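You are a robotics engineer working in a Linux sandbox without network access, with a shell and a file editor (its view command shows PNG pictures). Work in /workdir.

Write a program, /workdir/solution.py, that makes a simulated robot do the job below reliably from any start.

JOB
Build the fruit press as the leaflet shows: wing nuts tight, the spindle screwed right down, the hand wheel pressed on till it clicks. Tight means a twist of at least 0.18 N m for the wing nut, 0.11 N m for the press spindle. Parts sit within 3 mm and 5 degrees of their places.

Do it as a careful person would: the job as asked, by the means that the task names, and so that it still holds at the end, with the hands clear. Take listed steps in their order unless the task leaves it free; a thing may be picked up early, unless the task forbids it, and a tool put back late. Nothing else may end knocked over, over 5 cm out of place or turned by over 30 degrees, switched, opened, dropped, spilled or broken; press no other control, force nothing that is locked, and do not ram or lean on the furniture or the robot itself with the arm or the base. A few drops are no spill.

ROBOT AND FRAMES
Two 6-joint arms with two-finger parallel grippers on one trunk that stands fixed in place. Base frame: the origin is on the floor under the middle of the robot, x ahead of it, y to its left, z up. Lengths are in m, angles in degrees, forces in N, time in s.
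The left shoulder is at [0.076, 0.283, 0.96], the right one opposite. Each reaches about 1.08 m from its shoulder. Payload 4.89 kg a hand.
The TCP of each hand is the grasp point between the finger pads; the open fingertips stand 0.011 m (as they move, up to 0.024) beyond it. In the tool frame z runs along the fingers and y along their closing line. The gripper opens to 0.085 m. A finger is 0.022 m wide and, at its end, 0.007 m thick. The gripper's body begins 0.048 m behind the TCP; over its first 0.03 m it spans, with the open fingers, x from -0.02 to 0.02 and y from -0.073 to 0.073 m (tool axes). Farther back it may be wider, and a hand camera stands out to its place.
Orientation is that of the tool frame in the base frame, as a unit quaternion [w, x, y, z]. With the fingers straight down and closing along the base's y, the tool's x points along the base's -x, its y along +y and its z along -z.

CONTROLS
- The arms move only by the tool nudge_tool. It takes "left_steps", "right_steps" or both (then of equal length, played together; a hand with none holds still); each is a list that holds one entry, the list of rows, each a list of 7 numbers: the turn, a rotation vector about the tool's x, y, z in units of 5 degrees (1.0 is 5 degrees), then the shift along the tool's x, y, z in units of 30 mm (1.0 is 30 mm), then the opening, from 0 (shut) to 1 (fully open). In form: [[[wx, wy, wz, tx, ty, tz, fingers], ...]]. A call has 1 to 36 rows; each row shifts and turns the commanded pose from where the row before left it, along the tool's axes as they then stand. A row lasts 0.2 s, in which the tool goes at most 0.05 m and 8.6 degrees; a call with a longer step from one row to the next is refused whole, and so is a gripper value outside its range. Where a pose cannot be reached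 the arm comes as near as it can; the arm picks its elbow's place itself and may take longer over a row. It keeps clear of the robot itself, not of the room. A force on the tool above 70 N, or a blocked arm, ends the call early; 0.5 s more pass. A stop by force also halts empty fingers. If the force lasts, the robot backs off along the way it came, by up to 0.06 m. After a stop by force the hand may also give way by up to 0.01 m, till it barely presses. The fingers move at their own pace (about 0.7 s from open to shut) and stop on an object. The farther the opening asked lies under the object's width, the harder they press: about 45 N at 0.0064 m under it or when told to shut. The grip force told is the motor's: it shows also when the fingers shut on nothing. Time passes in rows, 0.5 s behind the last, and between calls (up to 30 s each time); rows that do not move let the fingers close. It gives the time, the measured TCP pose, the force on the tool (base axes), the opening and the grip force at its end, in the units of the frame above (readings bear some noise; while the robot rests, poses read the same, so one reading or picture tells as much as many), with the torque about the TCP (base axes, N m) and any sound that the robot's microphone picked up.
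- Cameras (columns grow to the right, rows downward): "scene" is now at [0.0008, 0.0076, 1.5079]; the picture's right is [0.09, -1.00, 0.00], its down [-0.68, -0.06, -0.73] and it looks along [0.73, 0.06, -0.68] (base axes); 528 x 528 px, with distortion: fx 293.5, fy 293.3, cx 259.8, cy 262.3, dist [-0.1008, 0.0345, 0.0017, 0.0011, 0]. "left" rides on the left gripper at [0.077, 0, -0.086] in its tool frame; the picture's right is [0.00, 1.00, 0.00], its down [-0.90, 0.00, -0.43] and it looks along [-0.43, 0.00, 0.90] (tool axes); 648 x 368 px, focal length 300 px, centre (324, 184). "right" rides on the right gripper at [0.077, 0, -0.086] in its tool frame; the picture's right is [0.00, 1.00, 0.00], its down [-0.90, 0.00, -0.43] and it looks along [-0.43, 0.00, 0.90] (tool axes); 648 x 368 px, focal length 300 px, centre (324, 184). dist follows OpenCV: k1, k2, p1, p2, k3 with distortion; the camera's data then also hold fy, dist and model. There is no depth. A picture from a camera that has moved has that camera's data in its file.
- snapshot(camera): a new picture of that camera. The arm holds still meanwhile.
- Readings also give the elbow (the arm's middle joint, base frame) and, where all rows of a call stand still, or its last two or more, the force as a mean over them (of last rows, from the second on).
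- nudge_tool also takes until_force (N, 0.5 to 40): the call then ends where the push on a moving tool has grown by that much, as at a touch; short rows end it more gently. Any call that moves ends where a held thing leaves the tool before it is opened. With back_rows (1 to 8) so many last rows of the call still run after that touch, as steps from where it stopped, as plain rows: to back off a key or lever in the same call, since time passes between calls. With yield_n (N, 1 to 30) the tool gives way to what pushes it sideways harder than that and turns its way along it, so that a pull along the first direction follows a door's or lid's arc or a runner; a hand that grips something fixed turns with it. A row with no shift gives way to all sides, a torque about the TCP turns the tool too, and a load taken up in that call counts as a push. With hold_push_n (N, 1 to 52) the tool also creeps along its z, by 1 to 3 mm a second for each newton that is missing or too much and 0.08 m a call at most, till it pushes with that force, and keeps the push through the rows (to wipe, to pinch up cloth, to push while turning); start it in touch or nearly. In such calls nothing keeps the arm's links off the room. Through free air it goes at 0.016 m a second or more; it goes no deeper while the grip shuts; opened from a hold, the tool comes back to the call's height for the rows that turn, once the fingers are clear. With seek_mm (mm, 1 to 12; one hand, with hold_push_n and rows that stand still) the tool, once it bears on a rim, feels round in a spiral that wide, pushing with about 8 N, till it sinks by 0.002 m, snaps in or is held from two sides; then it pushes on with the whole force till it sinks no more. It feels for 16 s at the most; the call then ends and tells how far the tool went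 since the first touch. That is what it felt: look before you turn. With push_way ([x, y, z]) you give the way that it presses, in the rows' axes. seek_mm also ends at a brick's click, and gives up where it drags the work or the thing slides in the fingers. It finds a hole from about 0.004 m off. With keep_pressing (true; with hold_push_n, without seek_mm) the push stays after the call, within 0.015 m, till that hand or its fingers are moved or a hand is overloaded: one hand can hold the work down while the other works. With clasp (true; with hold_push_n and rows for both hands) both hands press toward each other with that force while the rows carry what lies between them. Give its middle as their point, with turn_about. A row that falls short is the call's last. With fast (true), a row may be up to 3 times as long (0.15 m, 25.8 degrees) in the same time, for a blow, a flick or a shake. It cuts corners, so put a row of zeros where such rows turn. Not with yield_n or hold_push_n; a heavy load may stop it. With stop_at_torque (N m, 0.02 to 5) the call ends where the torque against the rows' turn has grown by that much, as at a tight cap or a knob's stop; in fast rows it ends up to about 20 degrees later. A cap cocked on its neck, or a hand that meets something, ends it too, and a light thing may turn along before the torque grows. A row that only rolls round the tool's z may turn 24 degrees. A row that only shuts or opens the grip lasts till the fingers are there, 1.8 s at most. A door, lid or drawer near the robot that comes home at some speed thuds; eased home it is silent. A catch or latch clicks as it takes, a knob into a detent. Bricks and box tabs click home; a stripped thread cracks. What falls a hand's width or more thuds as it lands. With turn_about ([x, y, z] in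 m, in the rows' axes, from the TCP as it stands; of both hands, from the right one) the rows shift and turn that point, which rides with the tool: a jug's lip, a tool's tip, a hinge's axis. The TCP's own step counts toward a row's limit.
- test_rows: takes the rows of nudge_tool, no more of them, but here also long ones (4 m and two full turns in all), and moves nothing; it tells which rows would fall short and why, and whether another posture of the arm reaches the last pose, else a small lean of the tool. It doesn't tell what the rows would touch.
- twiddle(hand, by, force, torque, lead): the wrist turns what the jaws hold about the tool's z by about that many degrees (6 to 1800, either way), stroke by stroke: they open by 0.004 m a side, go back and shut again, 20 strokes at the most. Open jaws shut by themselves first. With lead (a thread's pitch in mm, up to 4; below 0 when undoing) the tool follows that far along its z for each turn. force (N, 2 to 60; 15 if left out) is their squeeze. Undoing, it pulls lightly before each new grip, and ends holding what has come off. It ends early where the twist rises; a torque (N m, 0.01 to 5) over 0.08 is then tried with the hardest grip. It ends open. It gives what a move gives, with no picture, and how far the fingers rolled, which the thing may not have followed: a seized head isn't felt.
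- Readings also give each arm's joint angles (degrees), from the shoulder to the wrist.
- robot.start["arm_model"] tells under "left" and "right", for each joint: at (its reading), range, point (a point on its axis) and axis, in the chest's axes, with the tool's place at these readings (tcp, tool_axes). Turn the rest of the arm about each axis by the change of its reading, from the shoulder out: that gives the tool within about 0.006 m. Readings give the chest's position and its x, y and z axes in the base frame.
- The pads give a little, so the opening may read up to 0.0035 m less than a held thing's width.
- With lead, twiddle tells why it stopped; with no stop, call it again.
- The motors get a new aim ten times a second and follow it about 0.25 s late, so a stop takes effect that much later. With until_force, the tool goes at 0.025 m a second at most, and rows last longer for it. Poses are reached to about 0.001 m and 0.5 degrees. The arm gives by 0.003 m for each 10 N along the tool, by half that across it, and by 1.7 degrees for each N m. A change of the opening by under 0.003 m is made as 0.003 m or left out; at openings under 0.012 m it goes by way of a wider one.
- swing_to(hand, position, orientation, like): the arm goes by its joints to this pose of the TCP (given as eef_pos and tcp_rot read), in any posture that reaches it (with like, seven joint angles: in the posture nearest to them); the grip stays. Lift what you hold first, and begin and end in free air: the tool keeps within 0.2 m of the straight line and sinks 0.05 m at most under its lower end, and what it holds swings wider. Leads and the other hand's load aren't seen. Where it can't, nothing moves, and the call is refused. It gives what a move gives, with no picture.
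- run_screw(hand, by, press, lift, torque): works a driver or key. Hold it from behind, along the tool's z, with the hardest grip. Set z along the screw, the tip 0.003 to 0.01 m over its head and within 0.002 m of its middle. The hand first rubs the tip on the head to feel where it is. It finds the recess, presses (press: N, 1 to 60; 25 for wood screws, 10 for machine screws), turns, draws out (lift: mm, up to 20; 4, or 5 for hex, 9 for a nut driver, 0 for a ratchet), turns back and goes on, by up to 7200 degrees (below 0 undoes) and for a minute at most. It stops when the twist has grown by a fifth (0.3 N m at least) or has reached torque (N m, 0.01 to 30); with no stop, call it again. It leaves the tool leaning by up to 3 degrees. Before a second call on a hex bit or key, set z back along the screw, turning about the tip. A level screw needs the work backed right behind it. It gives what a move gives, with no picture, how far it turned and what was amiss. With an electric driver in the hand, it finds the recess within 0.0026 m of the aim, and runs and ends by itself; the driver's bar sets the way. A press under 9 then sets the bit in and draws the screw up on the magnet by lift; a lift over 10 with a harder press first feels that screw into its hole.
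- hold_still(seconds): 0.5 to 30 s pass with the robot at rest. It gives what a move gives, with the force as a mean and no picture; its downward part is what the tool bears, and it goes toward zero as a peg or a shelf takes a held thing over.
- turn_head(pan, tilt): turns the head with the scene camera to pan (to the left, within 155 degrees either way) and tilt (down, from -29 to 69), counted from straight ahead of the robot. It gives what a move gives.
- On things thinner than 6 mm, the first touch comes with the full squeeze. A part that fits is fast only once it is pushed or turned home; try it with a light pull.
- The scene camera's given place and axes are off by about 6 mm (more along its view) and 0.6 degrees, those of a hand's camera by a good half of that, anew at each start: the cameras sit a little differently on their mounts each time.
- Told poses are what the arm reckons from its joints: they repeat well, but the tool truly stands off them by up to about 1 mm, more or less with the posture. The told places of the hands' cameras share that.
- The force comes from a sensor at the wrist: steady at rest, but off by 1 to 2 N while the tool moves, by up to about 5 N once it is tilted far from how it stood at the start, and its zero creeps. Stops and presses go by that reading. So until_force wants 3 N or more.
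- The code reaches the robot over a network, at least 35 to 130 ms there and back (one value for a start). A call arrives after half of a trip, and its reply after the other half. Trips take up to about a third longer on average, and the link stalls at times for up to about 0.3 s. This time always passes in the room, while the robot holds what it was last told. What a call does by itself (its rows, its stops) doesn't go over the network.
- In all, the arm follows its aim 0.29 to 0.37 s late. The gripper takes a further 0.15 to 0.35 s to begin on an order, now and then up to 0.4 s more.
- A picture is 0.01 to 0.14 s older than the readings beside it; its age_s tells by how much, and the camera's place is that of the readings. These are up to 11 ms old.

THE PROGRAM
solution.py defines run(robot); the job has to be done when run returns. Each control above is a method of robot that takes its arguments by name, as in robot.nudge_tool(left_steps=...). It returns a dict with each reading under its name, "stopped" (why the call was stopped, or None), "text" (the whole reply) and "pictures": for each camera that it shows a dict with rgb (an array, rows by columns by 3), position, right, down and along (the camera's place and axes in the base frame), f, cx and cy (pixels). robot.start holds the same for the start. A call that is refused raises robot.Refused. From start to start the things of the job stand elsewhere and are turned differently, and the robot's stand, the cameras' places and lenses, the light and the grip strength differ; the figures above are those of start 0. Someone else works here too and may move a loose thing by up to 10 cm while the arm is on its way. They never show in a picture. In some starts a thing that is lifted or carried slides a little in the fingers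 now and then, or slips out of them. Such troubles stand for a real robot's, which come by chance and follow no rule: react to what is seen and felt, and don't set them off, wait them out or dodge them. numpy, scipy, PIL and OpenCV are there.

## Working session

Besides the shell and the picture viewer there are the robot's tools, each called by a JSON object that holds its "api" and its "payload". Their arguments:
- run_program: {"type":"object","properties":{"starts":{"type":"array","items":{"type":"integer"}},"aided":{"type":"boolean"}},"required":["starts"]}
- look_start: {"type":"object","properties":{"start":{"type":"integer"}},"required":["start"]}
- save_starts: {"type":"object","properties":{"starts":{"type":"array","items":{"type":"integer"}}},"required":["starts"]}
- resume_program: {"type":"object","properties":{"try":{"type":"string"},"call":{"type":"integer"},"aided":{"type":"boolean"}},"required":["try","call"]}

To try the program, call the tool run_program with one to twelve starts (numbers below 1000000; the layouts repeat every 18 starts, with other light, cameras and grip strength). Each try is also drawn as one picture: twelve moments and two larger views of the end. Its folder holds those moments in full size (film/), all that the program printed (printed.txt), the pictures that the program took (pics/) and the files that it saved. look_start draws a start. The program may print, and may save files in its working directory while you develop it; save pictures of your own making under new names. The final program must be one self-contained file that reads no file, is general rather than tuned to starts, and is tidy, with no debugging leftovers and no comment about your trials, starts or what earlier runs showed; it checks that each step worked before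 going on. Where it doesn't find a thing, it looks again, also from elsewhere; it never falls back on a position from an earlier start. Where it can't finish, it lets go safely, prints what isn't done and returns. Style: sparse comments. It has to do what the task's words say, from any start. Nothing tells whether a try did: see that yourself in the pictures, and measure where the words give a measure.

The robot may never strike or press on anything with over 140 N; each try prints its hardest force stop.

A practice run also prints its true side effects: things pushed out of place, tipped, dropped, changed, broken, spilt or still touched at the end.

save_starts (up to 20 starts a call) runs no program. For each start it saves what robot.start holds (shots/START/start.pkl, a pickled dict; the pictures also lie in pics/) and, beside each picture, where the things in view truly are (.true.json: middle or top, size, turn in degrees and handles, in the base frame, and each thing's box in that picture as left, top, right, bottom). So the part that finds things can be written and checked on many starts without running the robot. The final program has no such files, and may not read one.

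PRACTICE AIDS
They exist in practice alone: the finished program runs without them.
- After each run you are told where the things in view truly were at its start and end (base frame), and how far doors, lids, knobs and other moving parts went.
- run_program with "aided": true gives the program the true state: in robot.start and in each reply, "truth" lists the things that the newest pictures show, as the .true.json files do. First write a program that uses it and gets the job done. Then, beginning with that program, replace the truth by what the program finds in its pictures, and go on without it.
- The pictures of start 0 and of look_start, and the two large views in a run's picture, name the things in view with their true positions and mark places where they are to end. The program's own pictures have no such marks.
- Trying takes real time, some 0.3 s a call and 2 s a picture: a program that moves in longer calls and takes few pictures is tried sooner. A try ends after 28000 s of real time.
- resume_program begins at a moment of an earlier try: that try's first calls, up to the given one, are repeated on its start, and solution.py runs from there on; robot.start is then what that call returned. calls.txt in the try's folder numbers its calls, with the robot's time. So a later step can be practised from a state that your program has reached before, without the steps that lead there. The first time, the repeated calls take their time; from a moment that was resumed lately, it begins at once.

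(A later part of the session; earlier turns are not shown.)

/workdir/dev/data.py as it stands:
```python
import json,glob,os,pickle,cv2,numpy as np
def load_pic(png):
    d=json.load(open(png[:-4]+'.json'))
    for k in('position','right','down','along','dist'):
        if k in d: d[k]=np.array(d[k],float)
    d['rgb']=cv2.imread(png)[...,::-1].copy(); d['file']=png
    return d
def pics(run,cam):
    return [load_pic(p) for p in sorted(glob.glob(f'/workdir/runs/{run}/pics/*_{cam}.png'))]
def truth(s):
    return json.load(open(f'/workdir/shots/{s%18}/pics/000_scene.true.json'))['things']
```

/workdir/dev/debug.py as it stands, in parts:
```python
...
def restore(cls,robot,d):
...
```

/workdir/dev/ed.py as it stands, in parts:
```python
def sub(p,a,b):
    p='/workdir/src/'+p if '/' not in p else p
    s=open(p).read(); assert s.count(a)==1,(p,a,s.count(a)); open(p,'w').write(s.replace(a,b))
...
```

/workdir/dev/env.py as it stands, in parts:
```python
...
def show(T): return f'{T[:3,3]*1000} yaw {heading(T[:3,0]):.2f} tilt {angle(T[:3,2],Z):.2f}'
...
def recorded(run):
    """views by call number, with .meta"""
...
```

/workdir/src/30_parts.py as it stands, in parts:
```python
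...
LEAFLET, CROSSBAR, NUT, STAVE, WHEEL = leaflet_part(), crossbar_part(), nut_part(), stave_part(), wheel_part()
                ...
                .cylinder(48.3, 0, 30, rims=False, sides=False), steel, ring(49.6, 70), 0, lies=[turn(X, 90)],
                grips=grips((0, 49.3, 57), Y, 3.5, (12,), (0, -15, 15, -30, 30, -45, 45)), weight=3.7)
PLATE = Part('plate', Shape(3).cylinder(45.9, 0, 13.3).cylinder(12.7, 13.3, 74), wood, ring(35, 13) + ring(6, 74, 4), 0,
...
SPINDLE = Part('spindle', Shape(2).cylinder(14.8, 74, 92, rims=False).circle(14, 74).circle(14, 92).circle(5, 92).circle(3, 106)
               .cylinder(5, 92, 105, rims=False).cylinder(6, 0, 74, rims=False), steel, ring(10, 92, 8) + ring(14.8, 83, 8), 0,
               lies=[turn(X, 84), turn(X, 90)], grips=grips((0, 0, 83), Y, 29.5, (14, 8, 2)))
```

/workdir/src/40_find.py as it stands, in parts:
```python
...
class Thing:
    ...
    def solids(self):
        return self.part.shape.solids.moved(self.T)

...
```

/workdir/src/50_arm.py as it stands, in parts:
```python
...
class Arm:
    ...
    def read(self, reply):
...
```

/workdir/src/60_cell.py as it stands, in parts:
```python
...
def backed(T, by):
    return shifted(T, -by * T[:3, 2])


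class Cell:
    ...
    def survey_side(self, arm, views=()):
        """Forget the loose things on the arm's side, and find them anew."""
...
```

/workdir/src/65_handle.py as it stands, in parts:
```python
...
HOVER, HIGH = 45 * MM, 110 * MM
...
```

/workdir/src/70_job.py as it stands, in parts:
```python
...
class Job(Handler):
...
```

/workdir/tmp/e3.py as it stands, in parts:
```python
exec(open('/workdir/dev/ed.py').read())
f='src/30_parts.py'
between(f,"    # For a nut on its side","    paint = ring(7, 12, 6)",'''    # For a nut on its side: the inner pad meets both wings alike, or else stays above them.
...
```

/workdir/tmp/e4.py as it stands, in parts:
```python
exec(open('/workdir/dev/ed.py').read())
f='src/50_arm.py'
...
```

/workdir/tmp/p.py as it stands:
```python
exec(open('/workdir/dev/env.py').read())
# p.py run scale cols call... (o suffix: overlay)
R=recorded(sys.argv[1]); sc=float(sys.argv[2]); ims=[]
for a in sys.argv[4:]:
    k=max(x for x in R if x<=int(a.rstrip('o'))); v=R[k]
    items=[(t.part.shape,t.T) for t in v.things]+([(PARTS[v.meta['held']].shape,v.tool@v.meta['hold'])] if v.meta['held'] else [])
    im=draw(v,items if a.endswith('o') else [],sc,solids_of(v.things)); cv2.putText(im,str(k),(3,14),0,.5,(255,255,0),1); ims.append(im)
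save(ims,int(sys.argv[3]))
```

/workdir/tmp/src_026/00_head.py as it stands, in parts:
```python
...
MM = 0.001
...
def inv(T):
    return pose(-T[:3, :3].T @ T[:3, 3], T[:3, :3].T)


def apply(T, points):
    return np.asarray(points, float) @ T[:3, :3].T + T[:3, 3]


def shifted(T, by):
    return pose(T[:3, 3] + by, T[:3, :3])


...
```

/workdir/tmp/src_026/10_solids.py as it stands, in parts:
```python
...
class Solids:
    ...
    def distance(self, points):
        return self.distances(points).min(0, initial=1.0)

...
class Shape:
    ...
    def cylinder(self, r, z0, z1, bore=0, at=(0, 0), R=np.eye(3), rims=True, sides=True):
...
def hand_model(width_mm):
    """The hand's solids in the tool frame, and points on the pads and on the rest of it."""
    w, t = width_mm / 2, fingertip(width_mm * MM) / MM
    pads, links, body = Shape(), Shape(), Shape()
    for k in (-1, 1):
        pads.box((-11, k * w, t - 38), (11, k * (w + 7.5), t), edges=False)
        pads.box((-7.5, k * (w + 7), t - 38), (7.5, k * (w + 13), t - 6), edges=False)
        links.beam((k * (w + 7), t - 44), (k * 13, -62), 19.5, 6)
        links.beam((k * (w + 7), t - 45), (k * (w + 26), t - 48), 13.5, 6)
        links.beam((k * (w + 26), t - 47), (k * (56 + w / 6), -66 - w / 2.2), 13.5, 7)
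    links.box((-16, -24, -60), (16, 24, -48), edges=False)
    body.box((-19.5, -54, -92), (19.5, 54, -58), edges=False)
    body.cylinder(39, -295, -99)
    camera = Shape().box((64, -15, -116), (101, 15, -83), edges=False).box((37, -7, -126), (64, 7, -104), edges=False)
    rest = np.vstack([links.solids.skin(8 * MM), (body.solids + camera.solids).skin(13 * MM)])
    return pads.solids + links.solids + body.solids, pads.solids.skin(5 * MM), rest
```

View /workdir/tmp/a.png

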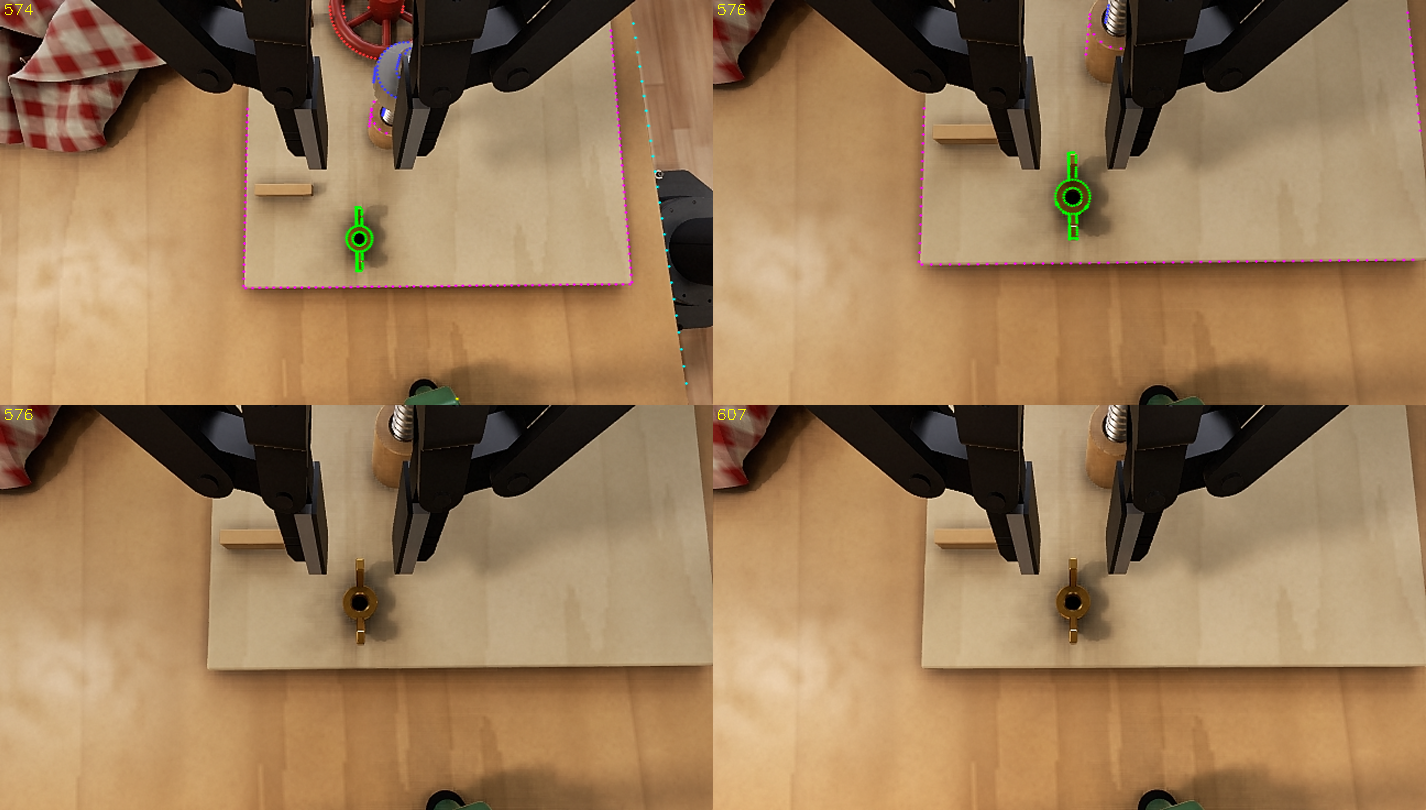

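```bash
cd /workdir; cat > tmp/n8.py <<'E'
exec(open('/workdir/dev/env.py').read())
R=recorded('026_start15')
for k,d in ((576,4.9),(607,3.9)):
    v=R[k]; T=shifted(backed(v.tool,-HOVER),d*MM*Z); w=round(v.meta['width']/MM); S,pads,rest=hand_model(w); print(w,show(T))
    for t in v.things:
        for nm,P in (('pads',pads),('rest',rest)):
            D=t.solids.distance(apply(T,P)); i=D.argmin()
            if D[i]<.03: print('  ',t.part.name,nm,round(D[i]*1000,1),(P[i]*1000).round())
    sp=[t for t in v.things if t.part is SPINDLE][0]; print(apply(inv(T),apply(sp.T,[[0,0,.106],[0,0,.092]]))*1000)
E
python tmp/n8.py; sed -n 575,579p runs/026_start15/calls.txt | cut -c1-300; ls runs/026_start15; grep -i -A12 "side eff" runs/026_start15/*.txt | head -20
```

```text
27 [ 883.3192 -111.2227  782.402 ] yaw 86.48 tilt 159.31
   table pads 26.9 [-11.  21.  24.]
   tray pads 7.3 [-11.  21.  24.]
   spindle rest 8.2 [-37. -13. -99.]
   wing nut pads 4.5 [-2. 14. 24.]
   wing nut rest 26.3 [-20.  15. -15.]
[[-41.1797 -22.1248 -94.2012]
 [-46.189  -22.0305 -81.1284]]
27 [ 883.3325 -110.7575  782.7145] yaw 86.83 tilt 159.63
   table pads 27.2 [-11. -21.  24.]
   tray pads 7.6 [-11. -21.  24.]
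   spindle rest 9.0 [-37. -13. -99.]
   wing nut pads 4.7 [-2. 14. 24.]
   wing nut rest 26.5 [-20. -15. -15.]
[[-42.0664 -22.3167 -93.7872]
 [-47.039  -22.2122 -80.7005]]
575 1415.8 s nudge_tool
576 1416.0 s snapshot
577 1420.3 s nudge_tool
578 1421.3 s nudge_tool
579 1423.7 s nudge_tool
calls.txt
film
film.png
log.txt
pics
printed.txt
solution.py
state_1.pkl
state_10.pkl
state_11.pkl
state_12.pkl
state_13.pkl
state_14.pkl
state_15.pkl
state_16.pkl
state_17.pkl
state_18.pkl
state_19.pkl
state_2.pkl
state_20.pkl
state_3.pkl
state_4.pkl
state_5.pkl
state_6.pkl
state_7.pkl
state_8.pkl
state_9.pkl
state_survey.pkl
views.pkl
```

```bash
cd /workdir; grep -B22 -A16 "NOT SEATED" runs/026_start16/log.txt | grep -v "trim\|bring\| base \|found" | cut -c1-175; echo; grep -B9 -A7 "TROUBLE.*stave" runs/026_start16/log.txt | grep -v "trim\|bring\| base " | cut -c1-175 | head -20
```

```text
1236 #503 plan hoop  left 0.50 w17 [890.8 584.7 786.8] y-165.0 t0.1 -> [803.4 241.5 903.4] y165.0 t0.0
1242 #505   refit hoop 0.77 0.77 | 0.88 0.88 [-0.47  0.49 -0.01] [0.03 0.   0.  ] [-0.52  0.53  0.08] [0.16 0.02 0.01]
1242 #505   newest 0.77 n319 true-est [0.2 0.1 0.4] tilt 0 vs 0.1
1246 #507   refit hoop 0.73 0.73 | 0.87 0.87 [-0.07 -0.11 -0.  ] [0.08 0.01 0.  ] [-0.1  -0.1   0.11] [ 0.3  -0.05  0.02]
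1246 #507   newest 0.73 n290 true-est [0.2 0.2 0.4] tilt 0 vs 0.0
1253 #510   shut 16.7 [-0.3  0.   0. ] [ 0.08 -0.07 -0.01] [ 0.02  0.52 -0.66] [-0.19 -0.11  0.06]
1256 #511   lifted 16.7 False [-0.2  0.6 -3.1] [ 0.   -0.01 -0.02]
1256 #512   hold 0.70 | 0.83 0.83 0.83 n230 [ 0.36 -0.06 -0.06] [0.23 0.12 0.05] true-est [ 0.5  0.1 -0.4] tilt 0 vs 0.3
1266 #515   hold 0.68 | 0.80 0.80 0.80 n231 [-0.01  0.07 -0.11] [-0.04 -0.07  0.  ] true-est [0.1 0.1 0.3] tilt 0 vs 0.2
1270 #518   hold 0.68 | 0.79 0.79 0.79 n231 [ 0.02  0.02 -0.01] [-0.02  0.01  0.01] true-est [ 0.4 -0.4  0. ] tilt 0 vs 0.2
1276 #521    resync left [0.91 0.51 2.94] [-0.14  0.04  0.32] stopped in row 20 (left hand): the force on the tool changed by as much as was asked; the comma [-0.5  0.1  0.7]
1276 #521   sink 11 5 True [-0.5  0.1  0.7] [ 0.05 -0.09  0.  ] z 120.7
1280 #524   locate hoop 0.28 0.73 | 0.38 0.88 n287 [-1.59  0.3  -0.98] [-0.2   1.1   0.02] [-0.93 -3.44  0.36] [-0.04 -0.27 15.  ] true-est [-0.9 -3.5  0.5] tilt 0 vs 0.0
1297 #532   locate hoop 0.74 0.74 | 0.87 0.88 n950 [-1.02 -3.41 -0.02] [-0.07  0.02 -0.  ] [-1.03 -3.44  0.  ] [-0.06  0.05  0.43] true-est [-1.3 -3.1  0.5] tilt 0 vs 0.0
1297 #532 NOT SEATED hoop
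1297 #532 plan hoop  left 1.32 w17 [802.9 237.9 895.8] y164.9 t0.1 -> [803.9 241.3 903.4] y164.9 t0.0
1303 #534   refit hoop 0.72 0.72 | 0.87 0.87 [-0.44  0.14  0.05] [-0.01 -0.01  0.  ] [-0.46  0.14  0.15] [ 0.02 -0.09  0.01]
1303 #534   newest 0.72 n319 true-est [0.1 0.1 0.5] tilt 0 vs 0.1
1307 #536   refit hoop 0.70 0.70 | 0.86 0.86 [0.06 0.07 0.09] [-0.01 -0.03  0.  ] [0.06 0.07 0.15] [ 0.03 -0.13  0.01]
1307 #536   newest 0.69 n288 true-est [0.1 0.1 0.4] tilt 0 vs 0.1
1314 #539   shut 16.7 [0.3 0.7 0.2] [ 0.07 -0.07 -0.03] [ 0.32 -0.86  1.19] [ 0.08 -0.21 -0.1 ]
1318 #540   lifted 16.7 False [-0.1 -0.2 -2.2] [ 0.12 -0.03 -0.02]
1318 #541   hold 0.67 | 0.79 0.58 0.79 n233 [-0.09  0.   -0.86] [ 0.27 -0.11 -0.01] true-est [0.1 0.2 0.3] tilt 0 vs 0.2
1320 #544   hold 0.67 | 0.79 0.78 0.79 n233 [-0.    0.02 -0.01] [ 0.01  0.04 -0.01] true-est [ 0.7 -0.2  0.2] tilt 0 vs 0.2
1322 #546   hold 0.68 | 0.81 0.81 0.81 n233 [-0.    0.02  0.  ] [-0.    0.04 -0.01] true-est [ 0.2  0.4 -0.1] tilt 0 vs 0.1
1328 #548   sink 11 5 False [-0.4  0.4  1.7] [-0.02 -0.04 -0.01] z 119.7

755 #303   sink 5 3 True [0.1 0.5 0. ] [-0.06 -0.02 -0.01] z -0.7
759 #305 plan stave  left 0.05 w10 [720.3 528.6 850.6] y-90.0 t0.2 -> [735.6 140.0 879.0] y126.0 t0.0
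762 #307   refit stave 0.65 0.63 | 0.76 0.76 [-0.05  0.12 -0.01] [ 0.01 -0.05 -0.09] [-0.4   0.3  -0.06] [ 0.08 -0.07 -0.79]
762 #307   newest 0.63 n80 true-est [-0.3  0.3 -0.6] tilt 0 vs 0.2
766 #309   refit stave 0.64 0.65 | 0.75 0.75 [-0.45  0.36 -0.  ] [-0.    0.02 -0.14] [-0.4   0.55 -0.04] [-0.25  0.03 -0.31]
766 #309   newest 0.70 n132 true-est [ 0.1 -0.  -0.6] tilt 0 vs 0.2
773 #312   shut 10.1 [-0.2  0.   0. ] [ 0.   -0.02  0.01] [ 0.   -0.34  0.55] [-0.16 -0.3  -0.13]
777 #313    resync left [ 0.   -0.44  1.05] [-0.16 -0.3  -0.13] stopped in row 16 (left hand): the held thing left the tool; the commanded pose is now the meas [ 0.3  0.2 -0.9
777 #313   lifted 0.0 True [ 0.4  0.3 -1.1] [-0.05  0.05  0.  ]
777 #313 TROUBLE Mishap('the stave slipped')
824 #339   found 0 rack [850.1 474.3 739.5] y-0.0 t0.1 0.62
824 #339   found 0 hoop [908.3 519.4 749.6] y0.0 t0.1 0.68
824 #339   found 0 spacer tube [945.8 382.2 748.8] y-0.0 t1.3 0.60
824 #339   found 0 spacer tube [875.2 383.6 749.4] y0.0 t0.4 0.55
824 #339   found 0 stave [659.9 596.7 739.9] y30.9 t0.2 0.50
824 #339   found 0 stave [720.3 529.0 750.1] y2.0 t0.1 0.48
824 #339   found 1 stave [889.8 255.3 745.1] y-107.6 t89.8 0.54
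```

```bash
cd /workdir; python - <<'E'
exec(open('/workdir/dev/ed.py').read())
sub('10_solids.py',"body.cylinder(39, -295, -99)","body.cylinder(39, -295, -81)")
sub('30_parts.py',"Y, 3.5, (12,), (0,","Y, 3.5, (18, 12), (0,")
E
cat > tmp/e_nut.py <<'E'
_run=run
@guarded
def run(robot):
    job=restore(Job,robot,STATE); Job.survey=lambda s:None; globals()['Job']=lambda robot:job
    job.things=[t for t in job.things if t.part is not NUT or t.built]
    job.survey_side(job.right)
    job.seats=job.seats[:len(job.seats)-2]
    _run(robot)
E
ls runs/026_start9/state_1[6-9].pkl; python dev/build.py tmp/e_nut.py runs/026_start9/state_17.pkl
```

```text
runs/026_start9/state_16.pkl
runs/026_start9/state_17.pkl
call 639
2105 lines
```

{"api": "resume_program", "payload": {"try": "026_start9", "call": 639, "aided": true}}

```text
start 9: the program ran to its end; ended at 2364 s after 288 calls; force stops 0; side effects: none; picture: runs/027_start9/film.png
truly, at the start (base frame, m): press base middle [0.829, 0.114, 0.834], turned -92.0 degrees; oak stave middle [0.745, 0.531, 0.797], turned -90.0 degrees; oak stave middle [0.745, 0.478, 0.797], turned -90.0 degrees; oak stave middle [0.675, 0.552, 0.787], turned 41.0 degrees; oak stave middle [0.674, 0.073, 0.787], turned -28.0 degrees; oak stave middle [0.682, 0.342, 0.787], turned -85.0 degrees; oak stave middle [0.764, 0.576, 0.787], turned 167.0 degrees; oak stave middle [0.71, 0.597, 0.787], turned 164.0 degrees; oak stave middle [0.81, 0.425, 0.797], turned -90.0 degrees; oak stave middle [0.863, 0.276, 0.787], turned 149.0 degrees; oak stave middle [0.712, 0.347, 0.797], turned 85.0 degrees; pulp strainer middle [0.681, -0.135, 0.785], turned -175.0 degrees; top hoop middle [0.908, 0.47, 0.76], turned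 -90.0 degrees; pressing plate middle [0.731, -0.274, 0.787], turned -90.0 degrees; crossbar middle [0.917, -0.2, 0.776], turned -90.0 degrees; spacer tube middle [0.875, 0.335, 0.802], turned -90.0 degrees
truly, at the end (base frame, m): press base middle [0.83, 0.114, 0.834], turned -92.0 degrees; oak stave middle [0.86, 0.054, 0.825], turned -164.0 degrees; oak stave middle [0.821, 0.055, 0.825], turned -20.0 degrees; oak stave middle [0.793, 0.152, 0.825], turned 52.0 degrees; oak stave middle [0.891, 0.076, 0.825], turned -128.0 degrees; oak stave middle [0.781, 0.115, 0.825], turned -92.0 degrees; oak stave middle [0.791, 0.079, 0.825], turned -56.0 degrees; pulp strainer middle [0.843, 0.114, 0.813], turned -161.0 degrees; top hoop middle [0.843, 0.113, 0.869], turned -124.0 degrees; pressing plate middle [0.843, 0.114, 0.851], turned -137.0 degrees; crossbar middle [0.843, 0.114, 0.911], turned -92.0 degrees; spacer tube middle [0.84, 0.005, 0.844], turned 43.0 degrees; spacer tube middle [0.845, 0.222, 0.844], turned -92.0 degrees; wing nut middle [0.805, -0.037, 0.748], turned 2.0 degrees; wing nut middle [0.84, 0.005, 0.925], turned -114.0 degrees; press spindle middle [0.842, -0.18, 0.803], turned -90.0 degrees
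Stopped: no way to grip the wing nut was found.
Not done: wing nut
```

```bash
cd /workdir; grep -v "trim\|bring\| base " runs/027_start9/log.txt | cut -c1-190 | head -70
```

```text
1525 #663   found 0 tray [807.6 -199.4 739.3] y-0.0 t0.2 0.49
1525 #663   found 0 hand wheel [841.5 -275.8 750.9] y0.0 t1.7 0.47
1525 #663   found 0 spindle [842.3 -177.5 750.6] y-0.1 t1.4 0.37
1550 #671   confirm spindle [842.6 -178.7 750.3] y-0.1 t0.8 0.43 no truth
1550 #671   found 1 wing nut [810.2 -53.0 748.5] y-173.9 t88.3 0.37
1596 #681   confirm wing nut [809.9 -53.2 748.6] y-171.5 t88.0 0.51 no truth
1596 #681 checkpoint survey --------------------
1596 #681 drag left [813.0 -43.6 782.8] y-173.8 t12.0 [-0.01  0.03  0.  ]
1615 #684   refit wing nut 0.62 0.63 | 0.79 0.80 [ 0.01  0.02 -0.  ] [0.   0.01 0.05] [ 0.19  0.09 -0.06] [0.06 0.33 0.74]
1615 #684   newest 0.63 n129 no truth
1620 #686    resync left [-0.33 -0.91  6.  ] [0.04 0.16 0.13] stopped in row 8 (left hand): the force on the tool changed by as much as was asked; the comman [-0.1  0.4  0.4]
1620 #686   sink 5 3 True [-0.1  0.4  0.4] [-0.04 -0.06 -0.03] z -63.0
1623 #687    resync left [-1.2  -1.88 -6.9 ] [ 0.73 -0.42 -0.15]  [-2.3 -4.5 -0.1]
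1631 #689    resync left [-2.03 -8.07  4.13] [ 0.44 -0.51 -1.58]  [ -2.3 -16.9   5.4]
1637 #691    resync left [ 2.27  8.55 -4.12] [-0.45  0.47  1.65]  [-0.1  1.   0.4]
1646 #696   confirm wing nut [805.7 -45.1 753.9] y-177.8 t49.0 0.54 no truth
1646 #696 TROUBLE Mishap('no way to grip the wing nut was found')
1711 #724   found 0 tray [807.3 -199.5 739.2] y-0.2 t0.2 0.49
1711 #724   found 0 hand wheel [841.5 -274.8 750.8] y0.0 t0.7 0.43
1734 #732   confirm hand wheel [841.9 -275.0 751.1] y0.0 t0.2 0.61 no truth
1734 #732   found 0 spindle [841.3 -179.6 750.7] y-0.0 t0.3 0.46
1734 #732   found 2 wing nut [805.7 -44.5 754.1] y-179.1 t50.2 0.40
1785 #742   confirm wing nut [805.7 -45.1 753.7] y-177.0 t48.9 0.46 no truth
1785 #742 TROUBLE Mishap('no way to grip the wing nut was found')
1850 #770   found 0 tray [807.3 -199.8 739.5] y-0.2 t0.4 0.47
1850 #770   found 0 hand wheel [841.6 -274.9 751.0] y0.0 t0.5 0.46
1850 #770   found 0 spindle [842.4 -178.1 750.6] y-0.0 t0.7 0.49
1850 #770   found 2 wing nut [804.7 -44.7 754.0] y-179.6 t52.1 0.40
1909 #780   confirm wing nut [805.2 -45.0 755.4] y-177.5 t48.3 0.48 no truth
1909 #780 TROUBLE Mishap('no way to grip the wing nut was found')
1974 #808   found 0 tray [807.7 -199.4 739.3] y-0.0 t0.3 0.49
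1974 #808   found 0 hand wheel [841.8 -275.7 750.9] y-0.0 t2.0 0.47
1974 #808   found 0 spindle [841.7 -180.5 750.3] y-0.0 t0.2 0.44
2000 #816   confirm spindle [842.4 -180.7 750.6] y-0.0 t0.5 0.45 no truth
2000 #816   found 2 wing nut [805.7 -44.1 754.2] y-178.7 t50.6 0.42
2053 #825   confirm wing nut [805.3 -45.1 754.5] y-177.4 t49.0 0.46 no truth
2053 #825 TROUBLE Mishap('no way to grip the wing nut was found')
2119 #853   found 0 tray [807.4 -199.5 739.2] y-0.1 t0.1 0.49
2119 #853   found 0 hand wheel [841.9 -275.7 750.5] y-0.0 t1.2 0.46
2142 #861   confirm hand wheel [841.9 -275.1 750.9] y0.0 t0.4 0.61 no truth
2142 #861   found 0 spindle [840.9 -179.6 750.9] y-0.0 t0.5 0.44
2159 #869   confirm spindle [842.4 -181.2 750.9] y0.1 t0.7 0.53 no truth
2159 #869   found 2 wing nut [805.9 -44.5 754.4] y-178.4 t50.1 0.41
2214 #879   confirm wing nut [805.7 -45.3 753.4] y-177.5 t49.3 0.46 no truth
2214 #879 TROUBLE Mishap('no way to grip the wing nut was found')
2279 #907   found 0 tray [807.4 -199.8 739.6] y-0.2 t0.5 0.47
2279 #907   found 0 spindle [842.3 -178.1 750.5] y0.0 t0.7 0.50
2279 #907   found 0 hand wheel [841.4 -275.1 751.0] y0.0 t0.6 0.45
2302 #915   confirm hand wheel [842.1 -275.0 751.1] y0.0 t0.2 0.61 no truth
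2302 #915   found 2 wing nut [804.7 -44.9 754.2] y-178.7 t52.8 0.43
2348 #924   confirm wing nut [805.1 -44.9 755.1] y-177.2 t49.3 0.50 no truth
2363 #927 cpu 227.520116345
```

```bash
cd /workdir; sed -n 684,697p runs/027_start9/calls.txt; python tmp/p.py 027_start9 1.1 2 684o 692o 694o 696o
```

```text
684 1615.3 s snapshot
685 1617.7 s nudge_tool
686 1619.9 s nudge_tool
687 1623.4 s nudge_tool
688 1625.7 s nudge_tool
689 1630.9 s nudge_tool
690 1631.0 s snapshot
691 1636.8 s nudge_tool
692 1636.9 s snapshot
693 1642.0 s nudge_tool
694 1642.0 s snapshot
695 1646.5 s nudge_tool
696 1646.5 s snapshot
697 1652.7 s nudge_tool
```

View /workdir/tmp/a.png

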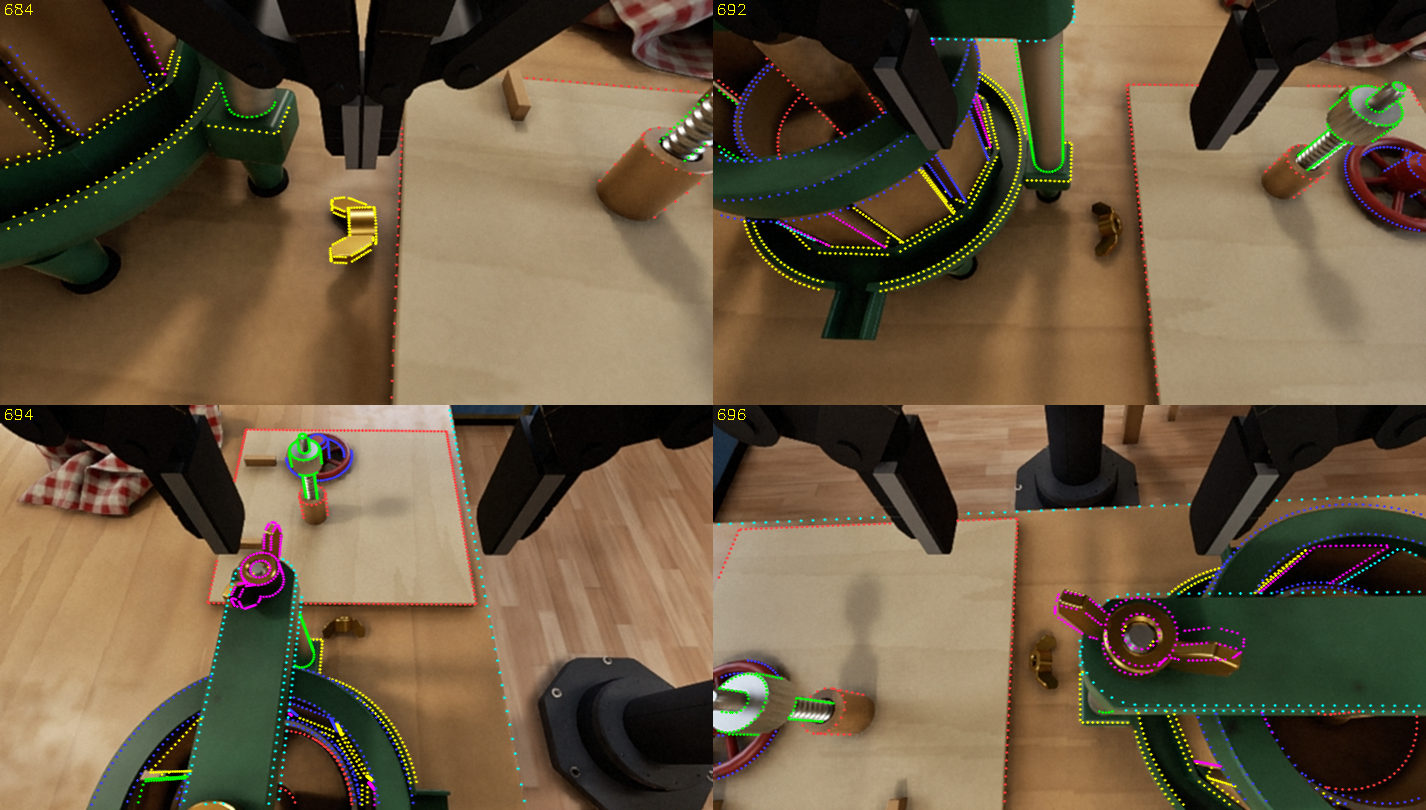

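```bash
cd /workdir; grep -B1 -H "resync" runs/02[3-7]_*/log.txt | grep resync | grep -v "stopped in row" | cut -c6-150 | awk '{print}' | head -60
```

```text
023_start1/log.txt:10 #5    resync left [-0.14 11.29 -0.51] [ 0.11 -0.02  0.61]  [-0.6  0.3 -1. ]
023_start1/log.txt:11 #7    resync left [ 249.9 -514.2  -48.3] [  0.     0.   -50.59]  [-0.7 -0.1 -0.7]
023_start1/log.txt:12 #8    resync right [-177.42 -182.84   96.21] [ -4.2   11.42 -42.73]  [ 0.5  0.5 -0.4]
023_start1/log.txt:13 #10    resync right [-158.15 -129.39   70.94] [   8.35   28.48 -113.39]  [ 0.7  0.3 -0.4]
023_start1/log.txt:14 #12    resync right [-198.12 -188.39   77.1 ] [-16.91 -11.94 166.37]  [ 0.9  0.3 -0.4]
023_start1/log.txt:15 #14    resync right [-186.43 -195.74   67.77] [-19.22  -5.19 125.74]  [ 0.9  0.3 -0.5]
023_start1/log.txt:16 #16    resync right [-146.78 -186.44   73.57] [-18.59   8.71  45.29]  [ 0.9  0.4 -0.3]
023_start1/log.txt:17 #18    resync right [-287.23 -121.93   75.72] [-28.48  -0.37 111.7 ]  [ 0.7  0.4 -0.6]
023_start1/log.txt:18 #20    resync right [-323.08   52.57   81.28] [-14.82   1.01 124.2 ]  [ 0.9  0.4 -0.1]
023_start1/log.txt:19 #22    resync right [-309.79  222.27   94.72] [ -0.14  -0.06 135.5 ]  [ 0.8  0.3 -0.3]
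023_start1/log.txt:35 #27    resync right [ 9.2  2.  21.7] [-3.36 -0.23  1.84]  [ 0.4  1.1 -0.4]
023_start1/log.txt:39 #28    resync left [ 15.32  21.88 -16.21] [-4.24 -0.13 -1.66]  [-1.1 -0.3  0.1]
023_start1/log.txt:2245 #916    resync left [ 0.1  0.1 -0.5] [-0.02 -0.46  0.11]  [-3.4  0.7 31.2]
023_start1/log.txt:2248 #917    resync left [-0.2 -0.1 -1.1] [-0.   -0.11 -0.11]  [-4.4  1.2 52.1]
023_start1/log.txt:2251 #918    resync left [  0.44   0.45 -28.1 ] [-0.09  0.58  0.  ]  [-0.2 -1.2  0.1]
023_start2/log.txt:2084 #829    resync left [-0.5 -0.3 -1.3] [-0.03 -0.34  0.  ]  [-2.1  0.4 30.6]
023_start2/log.txt:2087 #830    resync left [  1.03   0.17 -17.  ] [ 0.04  0.57 -0.  ]  [-0.8  0.4 -0.6]
023_start3/log.txt:1949 #758    resync left [-0.3 -0.4 -1.3] [-0.06 -0.45  0.  ]  [-0.4  0.9 29.5]
023_start3/log.txt:1952 #759    resync left [  0.64   0.42 -16.5 ] [0.27 0.31 0.34]  [0.5 0.5 0.1]
023_start4/log.txt:10 #5    resync left [-0.71 53.76  0.19] [0.   0.   3.66]  [-0.6  0.8 -0.3]
023_start4/log.txt:12 #7    resync left [ 251.6 -474.7  -47.3] [  0.     0.   -47.66]  [-0.4  1.1 -0.2]
023_start4/log.txt:13 #8    resync right [-174.46 -146.13   51.89] [ -2.78   7.58 -42.62]  [0.1 0.2 0. ]
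023_start4/log.txt:15 #10    resync right [-145.04  -86.18   29.32] [   8.2    28.45 -112.6 ]  [0.2 0.2 0.1]
023_start4/log.txt:16 #12    resync right [-190.47 -153.23   49.27] [-12.15  -8.57 167.37]  [ 0.1  0.  -0.1]
023_start4/log.txt:17 #14    resync right [-182.33 -159.4    25.04] [-14.48  -3.97 126.8 ]  [ 0.   0.1 -0.2]
023_start4/log.txt:18 #16    resync right [-134.28 -140.47   32.68] [-18.66   8.63  46.17]  [0.  0.1 0. ]
023_start4/log.txt:20 #18    resync right [-282.6   -82.35   32.03] [-23.84  -0.39 113.2 ]  [ 0.2  0.3 -0.1]
023_start4/log.txt:21 #20    resync right [-318.94   94.71   40.21] [ -9.96   0.66 125.58]  [0.  0.3 0. ]
023_start4/log.txt:22 #22    resync right [-293.01  269.98   54.71] [ -0.14  -0.05 137.1 ]  [0.  0.2 0. ]
023_start4/log.txt:36 #28    resync right [   2.85 -153.99    3.61] [  0.07  -0.09 -10.48]  [ 0.  -0.3  0. ]
023_start4/log.txt:37 #30    resync right [  16.66 -131.27    3.71] [   0.15    0.06 -159.07]  [ 0.1 -0.5  0.4]
023_start4/log.txt:56 #40    resync right [  18.4  -108.76    8.54] [-3.34  7.03 -6.88]  [ 0.  -0.5  0.6]
023_start4/log.txt:86 #45    resync right [ 13.1  -6.7 -12. ] [ 1.61 -0.63  2.2 ]  [0.  0.3 0.2]
023_start4/log.txt:90 #46    resync left [-24.36 -73.38 -14.91] [-5.96  0.49 -6.93]  [-0.4  0.5  0.3]
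023_start4/log.txt:1546 #640    resync right [-11.04  -7.23   7.35] [  7.51 -14.8    1.23]  [-0.1  0.5 -1.2]
023_start4/log.txt:1551 #644    resync right [-16.64 -10.93   4.17] [  6.95 -13.06   1.25]  [ 0.5  0.7 -1.4]
023_start4/log.txt:1552 #645    resync right [-8.37 -6.6   0.4 ] [ 0.14 -0.09 -0.01]  [-0.1  0.5 -1.5]
023_start4/log.txt:1553 #646    resync right [-7.72 -5.32 -0.7 ] [0. 0. 0.]  [ 0.3  0.4 -1.1]
023_start7/log.txt:2166 #847    resync left [-0.4 -0.1 -0.4] [-0.17 -0.56 -0.  ]  [-1.  -0.5 30.1]
023_start7/log.txt:2170 #848    resync left [ 0.3  0.3 -1.1] [-0.04 -0.34 -0.01]  [-1.4  0.1 52.7]
023_start7/log.txt:2172 #849    resync left [  0.42  -0.88 -28.69] [-0.02  0.92  0.13]  [-1.  -0.8  1.2]
023_start8/log.txt:1786 #703    resync left [-0.4 -0.2 -1.1] [ 0.09 -0.35  0.  ]  [-3.   1.3 29.7]
023_start8/log.txt:1788 #704    resync left [  0.87   0.18 -17.8 ] [-0.11  0.12 -0.  ]  [-0.1  0.8 -0.6]
024_start1/log.txt:420 #154    resync left [-0.2 -0.1 -0.1] [-0.11 -0.   -0.  ]  [ 0.1 -3.5  5.1]
024_start1/log.txt:439 #162    resync left [-0.4  0.1 -0.1] [ 0.    0.22 -0.  ]  [-3.9  0.   5.7]
024_start1/log.txt:459 #170    resync left [ 1.1  0.4 -0.2] [ 0.23 -0.11 -0.04]  [-1.1  3.2  9.1]
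024_start1/log.txt:479 #178    resync left [0.6 1.4 0. ] [ 0.11 -0.25  0.03]  [2.1 0.5 3.6]
025_start5/log.txt:2054 #821    resync left [-0.1  0.2 -0.5] [-0.19 -0.55  0.  ]  [ 0.2 -0.4 29.6]
025_start5/log.txt:2058 #822    resync left [-0.4  0.2 -1.1] [ 0.3  -0.39  0.  ]  [ 2.  -1.  51.8]
025_start5/log.txt:2060 #823    resync left [  1.3   -0.93 -29.69] [-0.08  1.17 -0.  ]  [ 1.2 -1.2 -0.9]
026_start12/log.txt:1904 #780    resync left [ 0.1  0.  -0.5] [-0.05 -0.46  0.  ]  [-2.7  0.2 29.9]
026_start12/log.txt:1908 #781    resync left [-0.5  0.3 -0.9] [-0.04 -0.34  0.  ]  [-6.   0.8 52.2]
026_start12/log.txt:1910 #782    resync left [  1.41  -0.7  -29.  ] [ 0.43  0.76 -0.  ]  [-0.2 -1.2 -1. ]
026_start13/log.txt:1998 #822    resync left [-0.4  0.1 -0.4] [-0.2  -0.67 -0.  ]  [ 1.   0.2 29.9]
026_start13/log.txt:2002 #823    resync left [-0.4  0.  -1.1] [ 0.07 -0.36  0.  ]  [ 0.6  2.4 51.1]
026_start13/log.txt:2004 #824    resync left [  1.44  -0.31 -29.59] [-0.02  0.81  0.  ]  [1.3 0.5 1. ]
026_start14/log.txt:2032 #804    resync left [-0.4  0.  -0.4] [-0.16 -0.56 -0.  ]  [-0.9  0.8 31.1]
026_start14/log.txt:2035 #805    resync left [-0.1  0.6 -1. ] [-0.03 -0.34  0.  ]  [-1.7  0.9 52.8]
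026_start14/log.txt:2037 #806    resync left [  0.92  -0.05 -29.49] [0.4  0.77 0.  ]  [-0.7  0.6  0.1]
026_start15/log.txt:2086 #819    resync left [-0.3 -0.2 -0.4] [-0.06 -0.57 -0.  ]  [-1.5  0.2 29.4]
```

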